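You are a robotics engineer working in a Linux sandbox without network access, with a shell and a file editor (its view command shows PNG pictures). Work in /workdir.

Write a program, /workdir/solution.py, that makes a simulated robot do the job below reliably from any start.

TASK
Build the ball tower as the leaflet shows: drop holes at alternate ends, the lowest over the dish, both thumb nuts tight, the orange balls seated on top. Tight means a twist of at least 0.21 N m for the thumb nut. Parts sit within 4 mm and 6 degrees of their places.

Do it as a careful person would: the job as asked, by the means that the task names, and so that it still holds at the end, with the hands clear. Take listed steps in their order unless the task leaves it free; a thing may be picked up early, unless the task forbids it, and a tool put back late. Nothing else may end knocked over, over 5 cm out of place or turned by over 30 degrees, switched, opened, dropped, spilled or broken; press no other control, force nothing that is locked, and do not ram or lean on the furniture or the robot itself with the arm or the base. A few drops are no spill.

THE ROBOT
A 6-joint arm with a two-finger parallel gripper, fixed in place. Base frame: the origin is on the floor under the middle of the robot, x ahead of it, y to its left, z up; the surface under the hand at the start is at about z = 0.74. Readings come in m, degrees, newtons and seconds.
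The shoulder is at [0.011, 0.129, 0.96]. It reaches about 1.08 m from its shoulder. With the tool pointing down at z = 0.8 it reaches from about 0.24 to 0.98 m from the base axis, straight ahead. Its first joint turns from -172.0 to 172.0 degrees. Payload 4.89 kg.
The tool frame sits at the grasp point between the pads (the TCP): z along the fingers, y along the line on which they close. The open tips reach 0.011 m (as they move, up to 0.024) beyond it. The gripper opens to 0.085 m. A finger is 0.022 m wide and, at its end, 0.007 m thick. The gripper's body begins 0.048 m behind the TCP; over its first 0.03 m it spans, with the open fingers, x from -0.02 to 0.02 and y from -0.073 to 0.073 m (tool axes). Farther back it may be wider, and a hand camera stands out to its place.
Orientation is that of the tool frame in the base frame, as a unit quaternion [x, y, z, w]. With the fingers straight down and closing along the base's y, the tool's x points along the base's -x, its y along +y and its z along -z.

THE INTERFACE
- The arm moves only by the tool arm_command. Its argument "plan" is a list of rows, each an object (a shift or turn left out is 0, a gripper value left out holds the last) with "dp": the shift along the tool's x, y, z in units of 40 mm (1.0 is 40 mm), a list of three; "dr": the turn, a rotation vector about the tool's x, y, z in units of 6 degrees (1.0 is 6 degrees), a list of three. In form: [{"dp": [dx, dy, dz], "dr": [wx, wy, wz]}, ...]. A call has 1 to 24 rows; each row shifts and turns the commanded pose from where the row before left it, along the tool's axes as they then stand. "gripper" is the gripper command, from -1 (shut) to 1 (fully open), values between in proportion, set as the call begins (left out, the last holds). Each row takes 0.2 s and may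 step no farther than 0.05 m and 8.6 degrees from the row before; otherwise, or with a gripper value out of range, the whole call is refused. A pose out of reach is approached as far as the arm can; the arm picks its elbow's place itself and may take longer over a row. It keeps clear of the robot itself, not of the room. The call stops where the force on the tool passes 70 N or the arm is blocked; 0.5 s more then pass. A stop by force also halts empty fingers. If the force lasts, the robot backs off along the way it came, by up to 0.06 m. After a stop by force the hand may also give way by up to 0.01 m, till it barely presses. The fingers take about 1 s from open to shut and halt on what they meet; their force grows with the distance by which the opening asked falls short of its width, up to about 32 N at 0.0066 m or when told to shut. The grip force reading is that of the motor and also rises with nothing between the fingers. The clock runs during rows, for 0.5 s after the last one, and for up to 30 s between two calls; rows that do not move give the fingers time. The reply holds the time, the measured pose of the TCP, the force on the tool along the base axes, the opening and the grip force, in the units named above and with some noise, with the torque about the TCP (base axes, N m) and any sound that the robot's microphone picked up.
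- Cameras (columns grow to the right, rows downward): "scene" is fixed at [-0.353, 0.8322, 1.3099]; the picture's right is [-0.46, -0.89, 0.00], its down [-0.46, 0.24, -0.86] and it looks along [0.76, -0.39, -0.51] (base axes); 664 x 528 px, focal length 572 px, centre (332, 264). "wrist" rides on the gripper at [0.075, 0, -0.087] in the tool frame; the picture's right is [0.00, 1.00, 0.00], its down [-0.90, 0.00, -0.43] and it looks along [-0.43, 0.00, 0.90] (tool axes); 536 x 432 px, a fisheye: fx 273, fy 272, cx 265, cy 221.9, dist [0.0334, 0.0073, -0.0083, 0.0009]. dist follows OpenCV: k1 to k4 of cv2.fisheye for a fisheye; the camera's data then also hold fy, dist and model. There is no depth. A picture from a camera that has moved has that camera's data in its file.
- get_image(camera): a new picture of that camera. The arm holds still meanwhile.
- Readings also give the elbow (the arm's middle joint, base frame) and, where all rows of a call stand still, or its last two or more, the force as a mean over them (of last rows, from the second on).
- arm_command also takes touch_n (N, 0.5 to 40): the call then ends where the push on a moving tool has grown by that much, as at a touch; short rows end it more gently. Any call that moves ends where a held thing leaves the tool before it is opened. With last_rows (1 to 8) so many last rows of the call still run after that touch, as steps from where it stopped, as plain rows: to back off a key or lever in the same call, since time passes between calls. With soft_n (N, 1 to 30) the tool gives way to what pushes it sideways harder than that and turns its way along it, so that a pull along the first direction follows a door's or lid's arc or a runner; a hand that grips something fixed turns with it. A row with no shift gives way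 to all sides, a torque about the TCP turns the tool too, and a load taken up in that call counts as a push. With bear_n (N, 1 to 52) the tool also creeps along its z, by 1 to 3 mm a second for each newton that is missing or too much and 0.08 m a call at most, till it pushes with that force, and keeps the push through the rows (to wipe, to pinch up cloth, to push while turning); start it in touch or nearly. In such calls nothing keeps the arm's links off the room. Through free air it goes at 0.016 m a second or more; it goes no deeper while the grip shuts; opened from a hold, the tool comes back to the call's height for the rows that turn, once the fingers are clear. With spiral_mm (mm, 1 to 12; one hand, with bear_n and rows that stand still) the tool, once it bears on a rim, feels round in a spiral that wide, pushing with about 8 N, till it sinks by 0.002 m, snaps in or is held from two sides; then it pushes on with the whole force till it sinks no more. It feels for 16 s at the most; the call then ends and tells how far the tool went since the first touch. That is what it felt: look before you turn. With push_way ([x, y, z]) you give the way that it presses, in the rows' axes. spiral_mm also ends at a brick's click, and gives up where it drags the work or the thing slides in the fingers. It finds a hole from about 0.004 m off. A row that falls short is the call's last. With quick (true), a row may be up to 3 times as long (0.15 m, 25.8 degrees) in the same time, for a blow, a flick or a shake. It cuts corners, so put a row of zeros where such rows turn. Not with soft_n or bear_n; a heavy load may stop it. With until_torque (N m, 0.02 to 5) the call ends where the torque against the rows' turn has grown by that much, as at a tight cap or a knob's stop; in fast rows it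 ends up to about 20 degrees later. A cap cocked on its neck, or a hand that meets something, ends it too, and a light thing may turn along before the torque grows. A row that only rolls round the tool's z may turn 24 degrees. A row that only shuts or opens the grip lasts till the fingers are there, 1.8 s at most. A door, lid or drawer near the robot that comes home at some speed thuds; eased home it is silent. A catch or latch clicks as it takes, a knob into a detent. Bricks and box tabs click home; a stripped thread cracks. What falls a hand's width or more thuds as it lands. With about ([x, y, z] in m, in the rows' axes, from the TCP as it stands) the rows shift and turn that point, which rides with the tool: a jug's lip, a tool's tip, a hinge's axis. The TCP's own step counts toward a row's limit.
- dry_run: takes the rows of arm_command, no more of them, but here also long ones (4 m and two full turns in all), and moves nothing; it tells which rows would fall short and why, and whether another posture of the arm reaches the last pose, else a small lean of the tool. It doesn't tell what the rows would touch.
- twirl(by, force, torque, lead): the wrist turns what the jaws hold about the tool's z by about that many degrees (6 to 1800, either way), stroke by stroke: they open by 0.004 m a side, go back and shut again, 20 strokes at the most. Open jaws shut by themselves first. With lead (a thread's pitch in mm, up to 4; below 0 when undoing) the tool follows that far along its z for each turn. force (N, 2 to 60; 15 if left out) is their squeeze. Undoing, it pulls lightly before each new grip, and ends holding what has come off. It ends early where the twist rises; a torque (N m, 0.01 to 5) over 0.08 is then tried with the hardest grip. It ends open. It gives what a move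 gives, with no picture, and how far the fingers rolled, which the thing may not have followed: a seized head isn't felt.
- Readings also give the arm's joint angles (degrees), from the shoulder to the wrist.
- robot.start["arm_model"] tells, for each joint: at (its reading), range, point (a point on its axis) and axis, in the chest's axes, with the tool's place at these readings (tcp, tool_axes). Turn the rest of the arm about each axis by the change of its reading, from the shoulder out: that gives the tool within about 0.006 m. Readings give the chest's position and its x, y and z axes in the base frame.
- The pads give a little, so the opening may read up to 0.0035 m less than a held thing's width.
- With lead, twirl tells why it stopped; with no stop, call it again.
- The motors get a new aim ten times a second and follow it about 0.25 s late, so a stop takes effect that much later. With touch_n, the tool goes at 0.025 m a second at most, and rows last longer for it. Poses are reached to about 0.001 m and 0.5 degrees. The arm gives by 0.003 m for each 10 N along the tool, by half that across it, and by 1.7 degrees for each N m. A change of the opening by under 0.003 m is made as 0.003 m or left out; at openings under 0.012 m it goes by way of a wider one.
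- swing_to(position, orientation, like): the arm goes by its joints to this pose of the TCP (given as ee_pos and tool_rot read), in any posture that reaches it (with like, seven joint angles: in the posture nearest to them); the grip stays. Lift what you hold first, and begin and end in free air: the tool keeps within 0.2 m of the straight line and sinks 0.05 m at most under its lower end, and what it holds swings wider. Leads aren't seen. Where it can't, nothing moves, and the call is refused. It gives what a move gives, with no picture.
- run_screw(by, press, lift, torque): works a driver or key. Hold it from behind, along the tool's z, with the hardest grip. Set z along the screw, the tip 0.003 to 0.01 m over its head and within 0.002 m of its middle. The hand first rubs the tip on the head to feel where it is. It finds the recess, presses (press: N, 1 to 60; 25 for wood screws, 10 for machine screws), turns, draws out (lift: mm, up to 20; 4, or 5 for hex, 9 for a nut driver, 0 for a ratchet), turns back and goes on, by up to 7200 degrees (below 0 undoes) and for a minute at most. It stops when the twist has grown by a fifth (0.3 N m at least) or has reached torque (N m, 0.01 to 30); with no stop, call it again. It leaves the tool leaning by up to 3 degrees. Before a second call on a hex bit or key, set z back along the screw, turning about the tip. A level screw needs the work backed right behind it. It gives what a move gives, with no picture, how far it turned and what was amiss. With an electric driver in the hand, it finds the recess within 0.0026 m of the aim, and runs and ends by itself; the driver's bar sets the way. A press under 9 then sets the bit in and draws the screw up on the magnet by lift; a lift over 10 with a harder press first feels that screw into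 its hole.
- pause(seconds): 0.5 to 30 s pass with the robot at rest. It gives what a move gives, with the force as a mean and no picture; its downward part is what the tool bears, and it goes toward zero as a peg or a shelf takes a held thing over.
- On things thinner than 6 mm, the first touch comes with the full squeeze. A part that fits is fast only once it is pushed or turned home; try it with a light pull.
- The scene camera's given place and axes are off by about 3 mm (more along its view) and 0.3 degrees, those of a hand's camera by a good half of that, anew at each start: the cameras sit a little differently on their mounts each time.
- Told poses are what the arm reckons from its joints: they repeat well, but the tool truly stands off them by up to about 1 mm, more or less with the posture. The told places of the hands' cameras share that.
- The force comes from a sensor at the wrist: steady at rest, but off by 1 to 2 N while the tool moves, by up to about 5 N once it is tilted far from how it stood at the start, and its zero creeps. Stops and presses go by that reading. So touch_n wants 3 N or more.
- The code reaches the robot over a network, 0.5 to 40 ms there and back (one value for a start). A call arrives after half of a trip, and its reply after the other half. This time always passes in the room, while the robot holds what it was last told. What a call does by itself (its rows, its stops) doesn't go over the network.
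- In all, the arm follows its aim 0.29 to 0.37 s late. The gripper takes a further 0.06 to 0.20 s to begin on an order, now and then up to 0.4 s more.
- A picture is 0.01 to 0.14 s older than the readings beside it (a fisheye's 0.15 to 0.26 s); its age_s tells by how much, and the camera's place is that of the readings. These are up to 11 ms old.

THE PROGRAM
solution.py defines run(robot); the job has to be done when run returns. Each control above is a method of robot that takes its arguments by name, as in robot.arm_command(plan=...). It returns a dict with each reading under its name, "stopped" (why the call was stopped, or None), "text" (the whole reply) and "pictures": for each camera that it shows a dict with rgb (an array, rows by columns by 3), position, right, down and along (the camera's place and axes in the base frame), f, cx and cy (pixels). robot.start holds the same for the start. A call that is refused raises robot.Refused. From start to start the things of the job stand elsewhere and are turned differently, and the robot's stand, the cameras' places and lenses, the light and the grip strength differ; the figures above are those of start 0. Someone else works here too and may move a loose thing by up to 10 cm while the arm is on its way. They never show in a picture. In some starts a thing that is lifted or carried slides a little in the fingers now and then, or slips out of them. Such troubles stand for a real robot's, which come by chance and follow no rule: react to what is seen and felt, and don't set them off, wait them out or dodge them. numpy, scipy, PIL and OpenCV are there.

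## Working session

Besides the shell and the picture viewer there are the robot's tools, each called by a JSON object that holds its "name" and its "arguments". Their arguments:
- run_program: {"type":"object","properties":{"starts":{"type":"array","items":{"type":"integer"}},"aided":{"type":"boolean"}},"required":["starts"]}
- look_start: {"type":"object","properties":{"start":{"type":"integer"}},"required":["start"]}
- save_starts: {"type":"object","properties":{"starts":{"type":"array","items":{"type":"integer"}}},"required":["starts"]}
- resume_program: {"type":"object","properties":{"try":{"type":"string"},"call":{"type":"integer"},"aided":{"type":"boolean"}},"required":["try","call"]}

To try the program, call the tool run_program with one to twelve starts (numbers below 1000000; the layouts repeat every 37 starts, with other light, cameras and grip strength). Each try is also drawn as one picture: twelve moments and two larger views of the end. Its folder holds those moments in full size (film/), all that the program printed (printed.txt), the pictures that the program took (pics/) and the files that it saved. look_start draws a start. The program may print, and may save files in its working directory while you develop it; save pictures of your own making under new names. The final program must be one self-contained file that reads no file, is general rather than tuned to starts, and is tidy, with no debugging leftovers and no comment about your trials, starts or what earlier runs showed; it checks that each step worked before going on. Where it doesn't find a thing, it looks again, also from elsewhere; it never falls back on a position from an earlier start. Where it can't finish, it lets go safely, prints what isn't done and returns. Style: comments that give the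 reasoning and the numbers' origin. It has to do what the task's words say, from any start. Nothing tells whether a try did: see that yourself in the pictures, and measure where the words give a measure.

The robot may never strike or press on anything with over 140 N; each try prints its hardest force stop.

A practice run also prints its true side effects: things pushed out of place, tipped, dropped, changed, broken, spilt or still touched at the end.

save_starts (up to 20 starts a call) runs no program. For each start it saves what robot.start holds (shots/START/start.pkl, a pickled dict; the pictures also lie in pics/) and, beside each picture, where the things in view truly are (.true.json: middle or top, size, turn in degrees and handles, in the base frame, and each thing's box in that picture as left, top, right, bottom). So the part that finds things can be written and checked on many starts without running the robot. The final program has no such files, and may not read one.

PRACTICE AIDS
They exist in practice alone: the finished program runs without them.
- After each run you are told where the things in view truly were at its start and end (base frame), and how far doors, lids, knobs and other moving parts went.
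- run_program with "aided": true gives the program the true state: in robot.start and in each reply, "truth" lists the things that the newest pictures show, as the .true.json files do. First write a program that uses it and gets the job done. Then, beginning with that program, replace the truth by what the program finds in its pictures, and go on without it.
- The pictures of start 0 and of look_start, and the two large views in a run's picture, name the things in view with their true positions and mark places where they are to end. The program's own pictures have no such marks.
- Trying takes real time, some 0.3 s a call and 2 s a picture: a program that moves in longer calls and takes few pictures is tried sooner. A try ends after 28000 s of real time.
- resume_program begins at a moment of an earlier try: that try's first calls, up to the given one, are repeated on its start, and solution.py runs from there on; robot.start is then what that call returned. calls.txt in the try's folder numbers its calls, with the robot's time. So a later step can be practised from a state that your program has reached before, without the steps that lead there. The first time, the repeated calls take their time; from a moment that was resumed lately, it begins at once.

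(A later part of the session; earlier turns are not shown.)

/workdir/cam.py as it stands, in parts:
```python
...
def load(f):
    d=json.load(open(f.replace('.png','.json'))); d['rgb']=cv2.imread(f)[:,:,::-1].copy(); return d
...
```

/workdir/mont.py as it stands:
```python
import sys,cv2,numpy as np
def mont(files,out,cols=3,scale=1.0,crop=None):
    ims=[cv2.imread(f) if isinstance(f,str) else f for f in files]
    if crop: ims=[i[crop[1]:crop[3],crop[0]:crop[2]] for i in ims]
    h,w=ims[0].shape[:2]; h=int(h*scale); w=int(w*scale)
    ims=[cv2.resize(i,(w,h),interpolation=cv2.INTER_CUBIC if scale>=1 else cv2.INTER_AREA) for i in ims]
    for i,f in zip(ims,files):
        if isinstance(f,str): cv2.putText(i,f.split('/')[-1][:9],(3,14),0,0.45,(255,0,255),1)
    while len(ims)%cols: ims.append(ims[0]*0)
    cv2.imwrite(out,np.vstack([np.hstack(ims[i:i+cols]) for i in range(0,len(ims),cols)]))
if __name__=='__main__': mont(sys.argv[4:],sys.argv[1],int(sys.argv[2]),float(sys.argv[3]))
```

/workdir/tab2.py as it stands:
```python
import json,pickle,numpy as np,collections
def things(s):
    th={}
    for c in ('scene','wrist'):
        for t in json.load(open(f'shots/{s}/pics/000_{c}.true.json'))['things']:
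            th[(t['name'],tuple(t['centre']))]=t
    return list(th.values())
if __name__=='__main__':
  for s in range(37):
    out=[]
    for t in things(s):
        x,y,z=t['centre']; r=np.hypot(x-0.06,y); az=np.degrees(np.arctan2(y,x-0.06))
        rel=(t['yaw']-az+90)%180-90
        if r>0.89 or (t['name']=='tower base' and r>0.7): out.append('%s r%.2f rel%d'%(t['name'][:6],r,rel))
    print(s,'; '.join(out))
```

View /workdir/runs/006_start0/film.png

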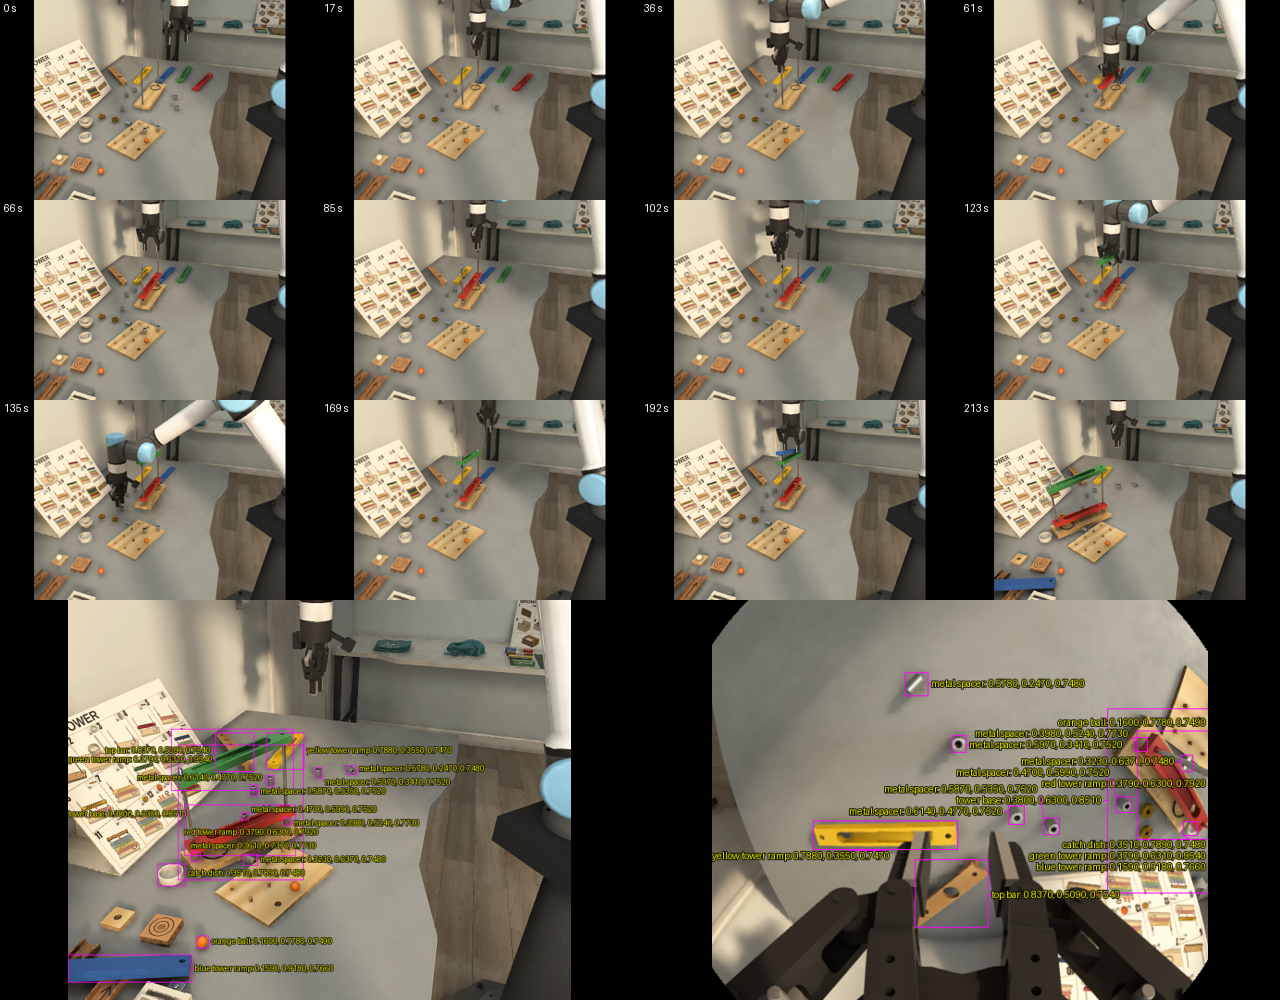

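```bash
cd /workdir
python3 - <<'E'
from tab2 import *
for s in range(37):
    d=pickle.load(open(f'shots/{s}/start.pkl','rb')); sc=d['pictures']['scene']
    th=things(s); az=lambda p:np.degrees(np.arctan2(p[1],p[0]-.06))
    b=[t for t in th if t['name']=='tower base'][0]
    a=[az(t['centre']) for t in th]
    aim=sc['position']+sc['along']*(0.85-sc['position'][2])/sc['along'][2]
    print(s,'base %d range %d %d | ee %d aim %d r%.2f'%(az(b['centre']),min(a),max(a),az(d['ee_pos']),az(aim),np.hypot(*aim[:2])),[(t['tilt'],t['centre'][2]) for t in th if t['tilt']>0],end=' || ' if s%2==0 else '\n')
print()
m=pickle.load(open('shots/13/start.pkl','rb'))['arm_model']; print(m['point'],m['range'])
print({(t['name'][:5],tuple(t['size'])) for s in range(37) for t in things(s)})
E
```

```text
0 base 42 range 9 82 | ee 35 aim 60 r0.58 [(90, 0.748)] || 1 base 31 range 5 76 | ee 54 aim 51 r0.74 []
2 base 50 range 21 85 | ee 22 aim 54 r0.64 [] || 3 base 35 range 6 66 | ee 11 aim 33 r0.69 []
4 base 44 range 20 80 | ee 7 aim 56 r0.70 [] || 5 base 24 range 4 65 | ee 58 aim 29 r0.71 [(90, 0.748)]
6 base 38 range 15 79 | ee 75 aim 47 r0.69 [] || 7 base 51 range 15 80 | ee 58 aim 53 r0.63 [(90, 0.748)]
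8 base 37 range 14 76 | ee 79 aim 31 r0.78 [(90, 0.748)] || 9 base 36 range 10 80 | ee 21 aim 50 r0.69 [(90, 0.748)]
10 base 40 range 1 75 | ee 82 aim 27 r0.67 [] || 11 base 43 range 20 76 | ee 3 aim 51 r0.72 [(90, 0.748)]
12 base 27 range 3 72 | ee 41 aim 41 r0.65 [] || 13 base -48 range -79 -12 | ee -3 aim -53 r0.60 []
14 base 39 range 11 77 | ee 43 aim 47 r0.65 [] || 15 base 27 range 7 73 | ee 38 aim 44 r0.67 []
16 base 40 range 18 73 | ee 28 aim 52 r0.72 [(90, 0.748)] || 17 base 45 range 2 77 | ee 54 aim 51 r0.62 []
18 base 43 range 11 78 | ee 39 aim 52 r0.63 [] || 19 base 33 range 7 84 | ee 85 aim 44 r0.62 []
20 base 40 range 17 75 | ee 29 aim 49 r0.70 [] || 21 base 40 range 14 75 | ee 7 aim 39 r0.71 []
22 base 42 range 11 77 | ee 93 aim 53 r0.65 [] || 23 base 37 range 9 69 | ee -5 aim 25 r0.74 []
24 base -65 range -102 -36 | ee -81 aim -55 r0.71 [] || 25 base 40 range 19 77 | ee 88 aim 53 r0.71 []
26 base 30 range 11 70 | ee 9 aim 38 r0.73 [(90, 0.748)] || 27 base 14 range 12 70 | ee 34 aim 36 r0.70 []
28 base 29 range 5 78 | ee 40 aim 45 r0.56 [(90, 0.748)] || 29 base 31 range 5 70 | ee 20 aim 45 r0.61 []
30 base -66 range -101 -30 | ee -94 aim -59 r0.71 [] || 31 base 37 range 7 68 | ee 2 aim 38 r0.63 []
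32 base 41 range 11 78 | ee 28 aim 41 r0.74 [] || 33 base 43 range 15 79 | ee 26 aim 51 r0.71 []
34 base 38 range 12 76 | ee 73 aim 42 r0.75 [] || 35 base 44 range 13 91 | ee 86 aim 60 r0.57 []
36 base 36 range 6 76 | ee 62 aim 44 r0.63 [] || 
[[0.06, 0.0, 0.0], [0.1058, 0.1302, 0.0], [0.1058, 0.1302, 0.0], [0.0601, 0.0074, 0.425], [0.423, -0.1202, 0.3497], [0.4652, -0.0004, 0.3497], [0.5595, -0.0336, 0.2497]] [[-170.0, 170.0], [-95.0, 112.0], [0.0, 0.0], [2.0, 164.0], [-66.0, 273.0], [-170.0, 170.0], [-175.0, 175.0]]
{('metal', (0.018, 0.018, 0.024)), ('blue ', (0.24, 0.034, 0.015)), ('orang', (0.019, 0.019, 0.019)), ('catch', (0.048, 0.048, 0.016)), ('green', (0.24, 0.034, 0.015)), ('top b', (0.24, 0.036, 0.028)), ('tower', (0.25, 0.08, 0.223)), ('yello', (0.24, 0.034, 0.015)), ('red t', (0.24, 0.034, 0.015))}
```

```bash
mkdir -p /workdir/src; cd /workdir; cat > src/a_head.py <<'E'
"""Builds the ball tower of the leaflet with one arm and its wrist camera."""
import itertools

import cv2
import numpy as np
from scipy import ndimage
from scipy.optimize import least_squares
from scipy.spatial.transform import Rotation

# Lengths are in metres and angles in degrees, in the robot's base frame.
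# The kit's sizes were measured in rectified close-ups from the wrist camera.
TABLE = 0.74
BASE_SIZE = (0.250, 0.080, 0.021)
ROD_X, ROD_RADIUS, ROD_TOP = 0.108, 0.004, TABLE + 0.223
RING_X, RING_RADIUS = 0.070, 0.0265
RAMP_SIZE = (0.240, 0.034, 0.015)
BAR_SIZE, BAR_PLATE = (0.240, 0.036, 0.028), 0.010
FUNNEL_X, SEATS_X = 0.051, (-0.021, -0.061)
BOARD_TOP = TABLE + 0.008

UP = np.array([0.0, 0.0, 1.0])


class Failed(Exception):
    """A step could not be done; the text says why."""


def turn(vector):
    """Rotation matrix of a rotation vector in degrees."""
    return Rotation.from_rotvec(vector, degrees=True).as_matrix()


def turn_between(a, b):
    """Rotation vector, in degrees and in a's axes, that takes frame a to frame b."""
    return Rotation.from_matrix(a.T @ b).as_rotvec(degrees=True)


def heading(angle):
    a = np.radians(angle)
    return np.stack([np.cos(a), np.sin(a), 0 * a], -1)


def bearing(vector):
    return np.degrees(np.arctan2(vector[1], vector[0]))


def wrap(angle):
    return (angle + 180) % 360 - 180


def unit(vector):
    return vector / np.maximum(np.linalg.norm(vector, axis=-1, keepdims=True), 1e-12)


def hand_frame(azimuth, lean=0.0, side=0.0):
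    """Tool axes with the fingers down and the camera's side toward azimuth.

    A positive lean tips the hand's body toward the camera's side, about the closing
    line; side tips it about the line across the pads.
    """
    x = heading(azimuth)
    return np.column_stack([x, np.cross(-UP, x), -UP]) @ turn([0, -lean, 0]) @ turn([side, 0, 0])
E
cat > src/b_arm.py <<'E'


# --------------------------------------------------------------------------------------
# The arm: kinematics, its bulk, and ways through free air
# --------------------------------------------------------------------------------------

class Kinematics:
    """Closed-form model of the six joints, in the posture that the arm starts in."""

    def __init__(self, start):
        model = start["arm_model"]
        points = np.array(model["point"]) + start["chest position"]
        tcp = np.array(model["tcp"]) + start["chest position"]
        across = np.array(model["axis"][1])
        tool_z = np.array(model["tool_axes"][2])
        self.origin = points[0]
        # Shoulder, elbow and wrist lie in parallel planes, each offset along "across".
        self.offsets = (points[[1, 3, 5]] - self.origin) @ across
        flat = points - np.outer((points - self.origin) @ across, across)
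        self.upper = np.linalg.norm(flat[3] - flat[1])
        self.fore = np.linalg.norm(flat[4] - flat[3])
        self.hand = (tcp - points[5]) @ tool_z
        self.link = np.linalg.norm(tcp - self.hand * tool_z - points[5])
        self.limits = np.array(model["range"])[[0, 1, 3, 4, 5, 6]]
        # Keep off the joints' stops, and off the stretched elbow where the arm tracks badly.
        self.limits += [3, -3]
        self.limits[2, 0] = 8

    def polar(self, point):
        """Distance and bearing of a point from the first joint's axis."""
        offset = np.asarray(point)[:2] - self.origin[:2]
        return np.hypot(*offset), bearing(offset)

    def at(self, radius, azimuth, height):
        return np.append(self.origin[:2], height) + radius * heading(azimuth)

    def joints(self, points, frames):
        """Joint angles for tool poses (n x 3, n x 3 x 3); rows of NaN where out of reach."""
        points, frames = np.reshape(points, (-1, 3)), np.reshape(frames, (-1, 3, 3))
        x, z = frames[:, :, 0], frames[:, :, 2]
        wrist = points - self.hand * z - self.origin
        with np.errstate(invalid="ignore"):
            yaw = np.arctan2(wrist[:, 1], wrist[:, 0]) - np.arcsin(self.offsets[2] / np.hypot(*wrist.T[:2]))
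            radial, across = heading(np.degrees(yaw)), heading(np.degrees(yaw) + 90)
            link = unit(np.cross(z, across))
            end = wrist - self.link * link
            out, up = np.sum(end * radial, 1), end[:, 2]
            elbow = np.arccos((out ** 2 + up ** 2 - self.upper ** 2 - self.fore ** 2) / (2 * self.upper * self.fore))
            shoulder = np.arctan2(out, up) - np.arctan2(self.fore * np.sin(elbow), self.upper + self.fore * np.cos(elbow))
            pitch = shoulder + elbow + np.arctan2(link[:, 2], np.sum(link * radial, 1))
            roll = np.arctan2(np.sum(np.cross(-link, x) * z, 1), -np.sum(link * x, 1))
            q = np.degrees(np.column_stack([yaw, shoulder, elbow, pitch, np.arccos(np.sum(z * across, 1)), roll]))
            q[~np.all((q >= self.limits[:, 0]) & (q <= self.limits[:, 1]), 1)] = np.nan
        return q

    def chain(self, q):
        """Shoulder, elbow and forearm's end (in the first joint's plane), across, link, TCP, frame."""
        q = np.reshape(q, (-1, 6))
        radial, across = heading(q[:, 0]), heading(q[:, 0] + 90)
        a = np.radians(q)[:, :, None]

        def along(angle):
            return np.sin(angle) * radial + np.cos(angle) * UP

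        elbow = self.origin + self.upper * along(a[:, 1])
        end = elbow + self.fore * along(a[:, 1] + a[:, 2])
        link = along(a[:, 1] + a[:, 2] - a[:, 3] + np.pi / 2)
        z = np.cos(a[:, 4]) * across + np.sin(a[:, 4]) * np.cross(across, link)
        x = -np.cos(a[:, 5]) * link - np.sin(a[:, 5]) * np.cross(z, link)
        tcp = end + self.offsets[2] * across + self.link * link + self.hand * z
        return elbow, end, across, link, tcp, np.stack([x, np.cross(z, x), z], -1)

    def pose(self, q):
        return self.chain(q)[-2:]

    def links(self, q):
        """Centres (n x m x 3) and radii of balls that cover the arm down to the flange."""
        elbow, end, across, link, _, _ = self.chain(q)
        shoulder_off, elbow_off, wrist_off = self.offsets
        balls = [(self.origin + t * (elbow - self.origin) + shoulder_off * across, 0.062) for t in np.linspace(0.5, 1, 6)]
        balls += [(elbow + off * across, 0.066) for off in np.linspace(elbow_off, shoulder_off + 0.03, 4)]
        balls += [(elbow + t * (end - elbow) + elbow_off * across, 0.062) for t in np.linspace(0.1, 1, 10)]
        balls += [(end + off * across, 0.06) for off in (-0.03, 0.04)]
        balls += [(end + off * across, 0.05) for off in (0.085, wrist_off)]
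        balls += [(end + wrist_off * across + t * link, 0.05) for t in (-0.025, 0.05, 0.1, 0.12)]
        return np.stack([centre for centre, _ in balls], 1), np.array([radius for _, radius in balls])


def tip_reach(gap):
    """How far the finger tips stand beyond the TCP: they swing on links 57 mm long."""
    return 0.024 - 0.057 + np.sqrt(0.057 ** 2 - (gap / 2 - 0.005) ** 2)


def hand_balls(gap):
    """Balls (x, y, z, radius in the tool frame) that cover the hand at this opening."""
    tip, half = tip_reach(gap), gap / 2
    finger = [(x, half + 0.0035, tip - 0.004, 0.004) for x in (-0.008, -0.003, 0.003, 0.008)]
    finger += [(x, half + 0.0055, tip - 0.013, 0.006) for x in (-0.006, 0.006)]
    finger += [(x, half + 0.008, tip - 0.025, 0.008) for x in (-0.005, 0.005)]
    finger += [(x, half + 0.014, tip - 0.043, 0.014) for x in (-0.005, 0.005)]
    finger += [(0, half / 2 + 0.035, -0.045, 0.019), (0, 0.052, -0.072, 0.022), (0, 0.02, -0.07, 0.023)]
    body = [(0, 0, z, 0.042) for z in (-0.11, -0.145, -0.18, -0.215)] + [(0, 0, -0.242, 0.05)]
    camera = [(0.082, 0, -0.1, 0.028), (0.052, 0, -0.115, 0.018)]
    return np.array(finger + [(x, -y, z, r) for x, y, z, r in finger] + body + camera)


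class Solid:
    """An obstacle: a box whose outline in its own x-y plane is widened by a radius."""

    def __init__(self, centre, frame, half, radius=0.0):
        self.centre, self.frame = np.asarray(centre, float), frame
        self.half, self.radius = np.asarray(half, float), radius

    def distance(self, points):
        d = np.abs((points - self.centre) @ self.frame) - self.half
        plan = np.linalg.norm(np.maximum(d[..., :2], 0), axis=-1) + np.minimum(d[..., :2].max(-1), 0) - self.radius
        return np.hypot(np.maximum(plan, 0), np.maximum(d[..., 2], 0)) + np.minimum(np.maximum(plan, d[..., 2]), 0)


def clearance(kin, q, balls, solids):
    """Least distance to the solids, for each row of q, of the hand's balls and of the arm's links."""
    tcp, frames = kin.pose(q)
    hand = tcp[:, None] + np.einsum("nij,mj->nmi", frames, balls[:, :3])
    arm, radii = kin.links(q)
    hand_gap, arm_gap = np.full(len(tcp), 1.0), (arm[..., 2] - radii - TABLE).min(1)
    for solid in solids:
        hand_gap = np.minimum(hand_gap, (solid.distance(hand) - balls[:, 3]).min(1))
        arm_gap = np.minimum(arm_gap, (solid.distance(arm) - radii).min(1))
    return hand_gap, arm_gap


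def joint_line(a, b, step=1.0):
    """Joint angles evenly from a to b; the wrist joints sweep less room per degree."""
    count = int(np.max(np.abs(b - a) * [1, 1, 1, 0.5, 0.5, 0.25]) / step) + 2
    return a + np.linspace(0, 1, count)[:, None] * (b - a)


def straight_line(p0, frame0, p1, frame1, step=0.008, turn_step=3.0):
    """Tool poses evenly along a straight line, both ends included."""
    spin = turn_between(frame0, frame1)
    count = int(max(np.linalg.norm(p1 - p0) / step, np.linalg.norm(spin) / turn_step)) + 2
    t = np.linspace(0, 1, count)[:, None]
    return p0 + t * (p1 - p0), frame0 @ turn(t * spin)


class Arm:
    """Moves the tool and keeps the latest readings."""

    def __init__(self, robot):
        self.robot, self.kin = robot, Kinematics(robot.start)
        self.gap_asked = 0.085
        self.note(robot.start)

    def note(self, reply):
        self.reply = reply
        self.p = np.array(reply["ee_pos"])
        self.frame = Rotation.from_quat(reply["tool_rot"]).as_matrix()
        self.q = np.array(reply["joint angles"])[[0, 1, 3, 4, 5, 6]]
        self.gap, self.stopped = reply["finger_gap"], reply["stopped"]
        self.force = np.array(reply.get("mean force", reply["contact_force"]))
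        self.torque = np.array(reply["torque"])
        return reply

    def follow(self, points, frames, still=0, gap=None, **options):
        """One row to each pose in turn, then rows that stand still. False if a call was stopped."""
        rows, p, frame = [], self.p, self.frame
        for point, goal in zip(points, frames):
            rows.append({"dp": list(frame.T @ (point - p) / 0.04), "dr": list(turn_between(frame, goal) / 6)})
            p, frame = point, goal
        rows += [{"dp": [0, 0, 0]}] * still
        if gap is not None:
            self.gap_asked = gap
            options["gripper"] = float(np.clip(2 * gap / 0.085 - 1, -1, 1))
        for chunk in np.array_split(np.arange(len(rows)), (len(rows) + 23) // 24):
            self.note(self.robot.arm_command(plan=[rows[i] for i in chunk], **options))
            if self.stopped:
                return False
        return True

    def line(self, point, frame=None, step=0.03, **options):
        frame = self.frame if frame is None else frame
        points, frames = straight_line(self.p, self.frame, np.asarray(point, float), frame, step, 6.0)
        return self.follow(points[1:], frames[1:], **options)

    def through(self, path, step=0.042, **options):
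        """Along a path of joint angles, easing in and out."""
        points, frames = self.kin.pose(path)
        # The model and the arm's own reckoning differ a little; fade that out along the way.
        points += np.linspace(1, 0, len(path))[:, None] * (self.p - points[0])
        turns = Rotation.from_matrix(frames[:-1].transpose(0, 2, 1) @ frames[1:]).magnitude()
        cost = np.maximum.reduce([np.linalg.norm(np.diff(points, axis=0), axis=1) / step, np.degrees(turns) / 7.2,
                                  np.abs(np.diff(path, axis=0)).max(1) / 9.0])
        done = np.concatenate([[0], np.cumsum(cost + 1e-9)])
        speeds = np.ones(int(done[-1]) + 2)
        speeds[[0, -1]] = 0.5
        marks = np.cumsum(speeds) / speeds.sum() * done[-1]
        at = [np.column_stack([np.interp(marks, done, column) for column in table.T]) for table in (points, path)]
        return self.follow(at[0], self.kin.pose(at[1])[1], **options)

    def wait(self, rows=3, **options):
        return self.follow([], [], still=rows, **options)
E
cat > build.sh <<'E'
#!/bin/bash
# usage: build.sh tail.py  -> solution.py = src/*.py + tail
cd /workdir; cat src/[a-y]_*.py > bt.py; cat bt.py "$@" > solution.py; python3 -m py_compile solution.py
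E
chmod +x build.sh; mkdir -p t; cat > t/survey.py <<'E'

def run(robot):
    arm=Arm(robot); kin=arm.kin
    sc=robot.start['pictures']['scene']
    aim=sc['position']+sc['along']*(0.85-sc['position'][2])/sc['along'][2]
    az0=kin.polar(aim)[1]
    def look(r,az,z,lean):
        p=kin.at(r,az,z); q=kin.joints(p,hand_frame(az+180,lean))[0]
        arm.through(joint_line(arm.q,q),still=2)
        robot.get_image(camera='wrist')
    arm.line([*arm.p[:2],1.07])
    for d in (-45,-27,-9,9,27,45): look(0.52,az0+d,1.06,-10)
    for d in (42,30,18,6,-6,-18,-30,-42): look(0.78,az0+d,1.06,0)
E
./build.sh t/survey.py; python3 - <<'E'
import pickle,numpy as np
from bt import *
for s in (0,13,22):
    d=pickle.load(open(f'shots/{s}/start.pkl','rb')); k=Kinematics(d)
    R=Rotation.from_quat(d['tool_rot']).as_matrix(); q=k.joints(d['ee_pos'],R); print(k.offsets,k.upper,k.fore,k.hand,k.link,q,d['joint angles'])
    R=hand_frame(100,20,10); q=k.joints([.6,.2,.8],R); p,F=k.pose(q); print(q,p,np.abs(F-R).max())
print(hand_frame(180,20)[:,2])
E
```

```text
[0.13794328 0.00698909 0.1339503 ] 0.424995483454891 0.3920660275837869 0.24204279999999997 0.09997507788972355 [[ 20.67269613   4.11741537 102.55533249 106.63229368  90.10721324
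   20.67273398]] [20.6, 4.1, 0.0, 102.5, 106.6, 90.1, 20.6]
[[ 14.7283116   33.93876338  99.08329892 120.77831123 108.74542264
   98.52439392]] [[0.6 0.2 0.8]] 3.3306690738754696e-16
[0.13802254 0.00701433 0.13402748] 0.42500666724681435 0.3919799229357447 0.24198116000000022 0.09992497459218933 [[-19.39201769  -0.31581777 101.39411635 101.07829858  90.
  -19.39201769]] [-19.4, -0.3, 0.0, 101.4, 101.1, 90.0, -19.3]
[[ 14.72594334  33.95382329  99.04318267 120.75404034 108.74592486
   98.52194987]] [[0.6 0.2 0.8]] 1.1102230246251565e-16
[0.13798934 0.00702351 0.13402849] 0.4249662482937572 0.3919852803184193 0.24203332 0.09992394828983087 [[ 76.67153777  -5.5153941  108.93398818 103.41859409  90.
   76.67153777]] [76.7, -5.5, 0.0, 108.9, 103.4, 90.0, 76.8]
[[ 14.7138001   33.98194753  99.01607404 120.75908365 108.74849951
   98.50941783]] [[0.6 0.2 0.8]] 5.551115123125783e-16
[ 3.42020143e-01 -4.18853874e-17 -9.39692621e-01]
```

{"name": "run_program", "arguments": {"starts": [1,2,3], "aided": true}}

```text
start 1: the program ran to its end; ended at 32 s after 29 calls; force stops 0; side effects: none; picture: runs/007_start1/film.png
truly, at the start (base frame, m): tower base middle [0.695, 0.389, 0.851], turned -148.0 degrees; catch dish middle [0.453, 0.737, 0.748], turned 134.0 degrees; metal spacer middle [0.449, 0.6, 0.76], turned 21.0 degrees; metal spacer middle [0.372, 0.759, 0.752], turned 134.0 degrees; red tower ramp middle [0.817, 0.214, 0.747], turned -49.0 degrees; metal spacer middle [0.346, 0.409, 0.752], turned -63.0 degrees; metal spacer middle [0.601, 0.514, 0.752], turned -35.0 degrees; yellow tower ramp middle [0.924, 0.3, 0.747], turned -44.0 degrees; metal spacer middle [0.529, 0.71, 0.752], turned 100.0 degrees; metal spacer middle [0.314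, 0.497, 0.752], turned 18.0 degrees; green tower ramp middle [0.667, 0.054, 0.747], turned 174.0 degrees; metal spacer middle [0.604, 0.459, 0.752], turned -125.0 degrees; metal spacer middle [0.564, 0.417, 0.752], turned -32.0 degrees; blue tower ramp middle [0.868, 0.271, 0.747], turned 131.0 degrees; top bar middle [0.977, 0.467, 0.754], turned -5.0 degrees; orange ball middle [0.2, 0.603, 0.749], turned -144.0 degrees
truly, at the end (base frame, m): tower base middle [0.695, 0.389, 0.851], turned -148.0 degrees; catch dish middle [0.453, 0.737, 0.748], turned 134.0 degrees; metal spacer middle [0.449, 0.6, 0.76], turned 21.0 degrees; metal spacer middle [0.372, 0.759, 0.752], turned 134.0 degrees; red tower ramp middle [0.817, 0.214, 0.747], turned -49.0 degrees; metal spacer middle [0.346, 0.409, 0.752], turned -63.0 degrees; metal spacer middle [0.601, 0.514, 0.752], turned -35.0 degrees; yellow tower ramp middle [0.924, 0.3, 0.747], turned -44.0 degrees; metal spacer middle [0.529, 0.71, 0.752], turned 100.0 degrees; metal spacer middle [0.314, 0.497, 0.752], turned 18.0 degrees; green tower ramp middle [0.667, 0.054, 0.747], turned 174.0 degrees; metal spacer middle [0.604, 0.459, 0.752], turned -125.0 degrees; metal spacer middle [0.564, 0.417, 0.752], turned -32.0 degrees; blue tower ramp middle [0.868, 0.271, 0.747], turned 131.0 degrees; top bar middle [0.977, 0.467, 0.754], turned -5.0 degrees; orange ball middle [0.2, 0.603, 0.749], turned -144.0 degrees

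start 2: the program ran to its end; ended at 32 s after 29 calls; force stops 0; side effects: none; picture: runs/007_start2/film.png
truly, at the start (base frame, m): tower base middle [0.369, 0.372, 0.851], turned -123.0 degrees; catch dish middle [0.307, 0.831, 0.748], turned 79.0 degrees; metal spacer middle [0.224, 0.467, 0.752], turned -144.0 degrees; metal spacer middle [0.521, 0.509, 0.752], turned -179.0 degrees; red tower ramp middle [0.716, 0.264, 0.747], turned -47.0 degrees; metal spacer middle [0.468, 0.645, 0.752], turned -132.0 degrees; metal spacer middle [0.592, 0.44, 0.752], turned 78.0 degrees; yellow tower ramp middle [0.793, 0.445, 0.747], turned 133.0 degrees; metal spacer middle [0.285, 0.616, 0.76], turned 119.0 degrees; metal spacer middle [0.158, 0.699, 0.752], turned -131.0 degrees; green tower ramp middle [0.578, 0.279, 0.747], turned 141.0 degrees; metal spacer middle [0.353, 0.493, 0.752], turned 37.0 degrees; metal spacer middle [0.119, 0.8, 0.752], turned 25.0 degrees; blue tower ramp middle [0.751, 0.368, 0.747], turned 132.0 degrees; top bar middle [0.678, 0.568, 0.754], turned 38.0 degrees; orange ball middle [0.245, 0.523, 0.749], turned -13.0 degrees
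truly, at the end (base frame, m): tower base middle [0.369, 0.372, 0.851], turned -123.0 degrees; catch dish middle [0.307, 0.831, 0.748], turned 79.0 degrees; metal spacer middle [0.224, 0.467, 0.752], turned -144.0 degrees; metal spacer middle [0.521, 0.509, 0.752], turned -179.0 degrees; red tower ramp middle [0.716, 0.264, 0.747], turned -47.0 degrees; metal spacer middle [0.468, 0.645, 0.752], turned -132.0 degrees; metal spacer middle [0.592, 0.44, 0.752], turned 78.0 degrees; yellow tower ramp middle [0.793, 0.445, 0.747], turned 133.0 degrees; metal spacer middle [0.285, 0.616, 0.76], turned 119.0 degrees; metal spacer middle [0.158, 0.699, 0.752], turned -131.0 degrees; green tower ramp middle [0.578, 0.279, 0.747], turned 141.0 degrees; metal spacer middle [0.353, 0.493, 0.752], turned 37.0 degrees; metal spacer middle [0.119, 0.8, 0.752], turned 25.0 degrees; blue tower ramp middle [0.751, 0.368, 0.747], turned 132.0 degrees; top bar middle [0.678, 0.568, 0.754], turned 38.0 degrees; orange ball middle [0.245, 0.523, 0.749], turned -13.0 degrees

start 3: the program ran to its end; ended at 33 s after 29 calls; force stops 0; side effects: none; picture: runs/007_start3/film.png
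truly, at the start (base frame, m): tower base middle [0.604, 0.381, 0.851], turned 137.0 degrees; catch dish middle [0.412, 0.738, 0.748], turned 133.0 degrees; metal spacer middle [0.448, 0.333, 0.752], turned 20.0 degrees; metal spacer middle [0.394, 0.527, 0.76], turned 42.0 degrees; red tower ramp middle [0.632, 0.07, 0.747], turned 171.0 degrees; metal spacer middle [0.378, 0.698, 0.752], turned -35.0 degrees; metal spacer middle [0.47, 0.38, 0.752], turned 136.0 degrees; yellow tower ramp middle [0.903, 0.243, 0.747], turned 147.0 degrees; metal spacer middle [0.669, 0.512, 0.752], turned -24.0 degrees; metal spacer middle [0.253, 0.413, 0.752], turned -17.0 degrees; green tower ramp middle [0.78, 0.124, 0.747], turned 127.0 degrees; metal spacer middle [0.503, 0.249, 0.752], turned -157.0 degrees; metal spacer middle [0.456, 0.684, 0.752], turned -89.0 degrees; blue tower ramp middle [0.967, 0.411, 0.747], turned 167.0 degrees; top bar middle [0.792, 0.501, 0.754], turned -143.0 degrees; orange ball middle [0.312, 0.578, 0.755], turned 135.0 degrees
truly, at the end (base frame, m): tower base middle [0.604, 0.381, 0.851], turned 137.0 degrees; catch dish middle [0.412, 0.738, 0.748], turned 133.0 degrees; metal spacer middle [0.448, 0.333, 0.752], turned 20.0 degrees; metal spacer middle [0.394, 0.527, 0.76], turned 42.0 degrees; red tower ramp middle [0.632, 0.07, 0.747], turned 171.0 degrees; metal spacer middle [0.378, 0.698, 0.752], turned -35.0 degrees; metal spacer middle [0.47, 0.38, 0.752], turned 136.0 degrees; yellow tower ramp middle [0.903, 0.243, 0.747], turned 147.0 degrees; metal spacer middle [0.669, 0.512, 0.752], turned -24.0 degrees; metal spacer middle [0.253, 0.413, 0.752], turned -17.0 degrees; green tower ramp middle [0.78, 0.124, 0.747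], turned 127.0 degrees; metal spacer middle [0.503, 0.249, 0.752], turned -157.0 degrees; metal spacer middle [0.456, 0.684, 0.752], turned -89.0 degrees; blue tower ramp middle [0.967, 0.411, 0.747], turned 167.0 degrees; top bar middle [0.792, 0.501, 0.754], turned -143.0 degrees; orange ball middle [0.312, 0.578, 0.755], turned 135.0 degrees
```

```bash
cd /workdir
python3 - <<'E'
import glob
from mont import mont
f=sorted(glob.glob('runs/007_start3/pics/*wrist.png'))[1:]
mont([f[i] for i in (1,2,3,4,7,9,11,12)],'v/a.png',4,0.93)
E
```

```text
(no output)
```

View /workdir/v/a.png

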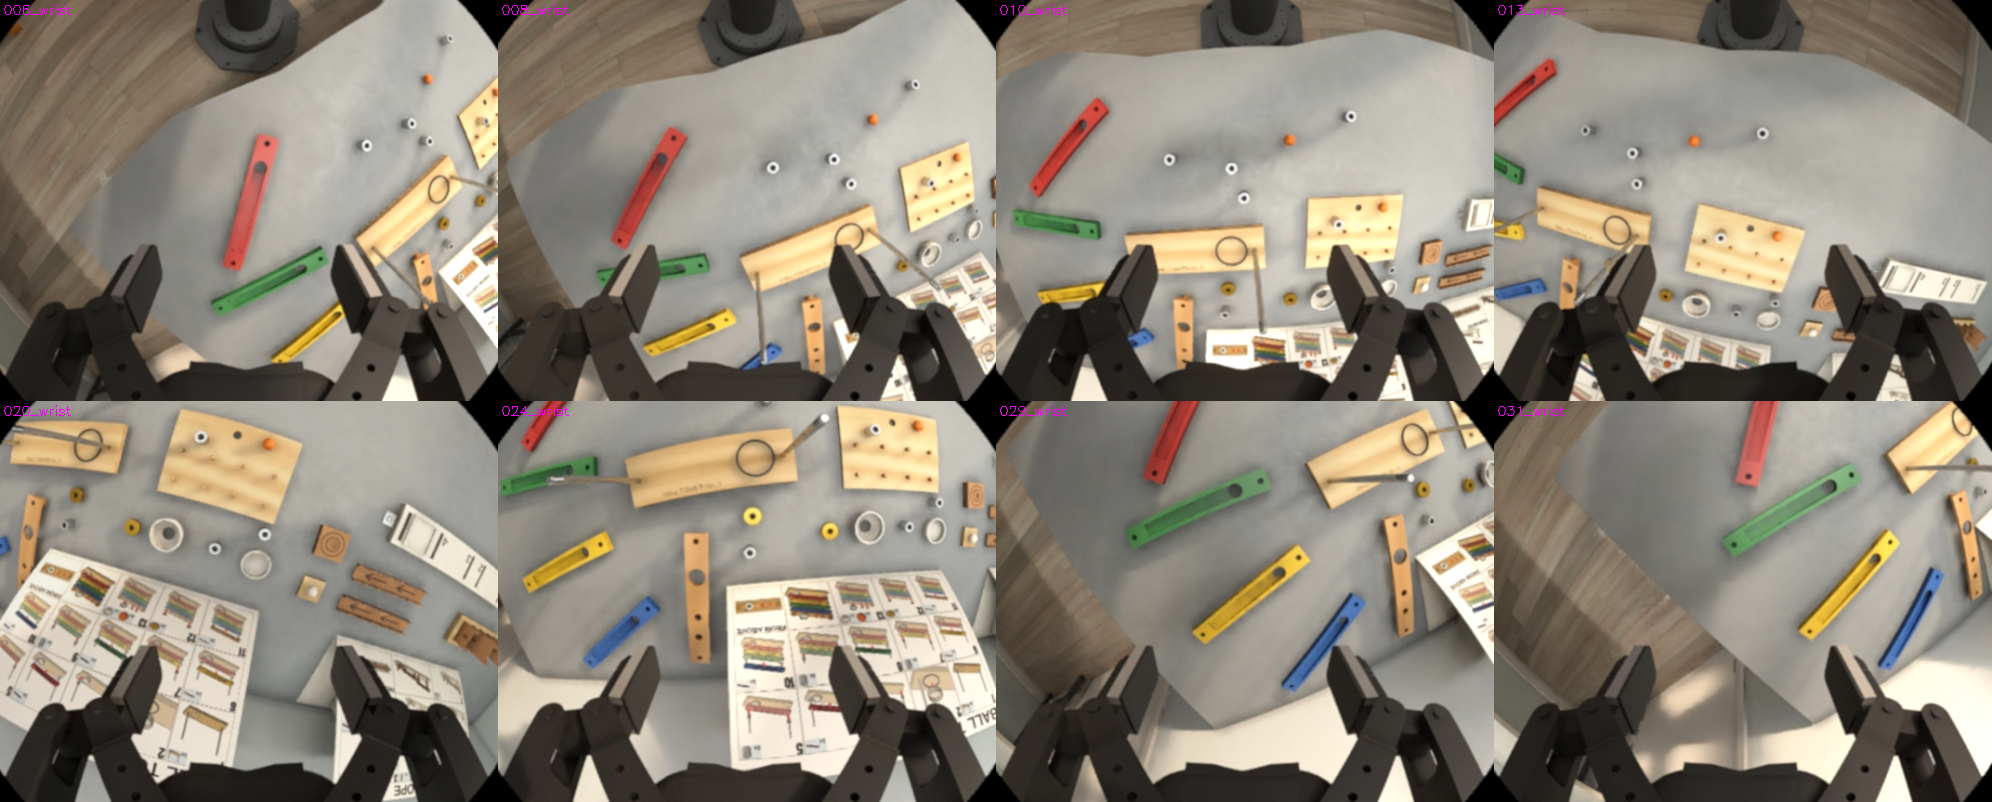

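```bash
cd /workdir; cat > t/survey.py <<'E'

def run(robot):
    import pickle
    arm=Arm(robot); kin=arm.kin
    sc=robot.start['pictures']['scene']
    aim=sc['position']+sc['along']*(0.85-sc['position'][2])/sc['along'][2]
    az0=kin.polar(aim)[1]; log=[]
    def pic(tag):
        r=robot.get_image(camera='wrist'); log.append((tag,r['pictures']['wrist'],arm.p,arm.frame,arm.gap))
    def look(p,F,tag):
        q=kin.joints(p,F)[0]
        if np.isnan(q[0]): return
        arm.through(joint_line(arm.q,q),still=3); pic(tag)
    arm.line([*arm.p[:2],1.07])
    for d in (-48,-30,-12,6,24,42): look(kin.at(0.55,az0+d,1.06),hand_frame(az0+d+180),'s')
    for d in (39,26,13,0,-13,-26,-39): look(kin.at(0.8,az0+d,1.06),hand_frame(az0+d+180),'s')
    T=robot.start['truth']
    b=[t for t in T if t['name']=='tower base'][0]; c=np.array([*b['centre'][:2],1.0])
    arm.line([*arm.p[:2],1.06])
    for a in (0,90,180,270):
        F=hand_frame(b['yaw']+a); look(c+[0,0,.02]-F[:,0]*0.02,F,'b')
    rods=[c[:2]+s*0.108*heading(b['yaw'])[:2] for s in (1,-1)]
    S=[t for t in T if t['name'].startswith(('metal','orange')) and t['tilt']==0]
    S=sorted(S,key=lambda t:-min(min(np.hypot(*(t['centre'][:2]-r)) for r in rods),0.25)+0.3*kin.polar(t['centre'])[0])
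    t=[t for t in S if t['name'].startswith('metal')][0]; p=np.array(t['centre']); az=kin.polar(p)[1]
    solids=[Solid([*r,.85],np.eye(3),[0,0,.113],.004) for r in rods]
    look(np.array([*p[:2],1.05]),hand_frame(az+180-120),'h')
    print(t)
    for z,a in ((.9,-120),(.8,-120),(.8,-40),(.8,40),(.8,120),(.9,120)):
        F=hand_frame(az+180+a); P=np.array([*p[:2],z])+0*F[:,0]; q=kin.joints(P,F)[0]
        if np.isnan(q[0]): continue
        h,g=clearance(kin,joint_line(arm.q,q),hand_balls(0.085),solids)
        if min(h.min(),g.min())<0.015: continue
        look(P,F,'c')
    for k in range(3):
        arm.line(P,F,still=2); print('settle',np.round((arm.p-P)*1000,1),np.round(turn_between(F,arm.frame),2))
    pickle.dump((log,t),open('log.pkl','wb'))
E
./build.sh t/survey.py
```

```text
(no output)
```

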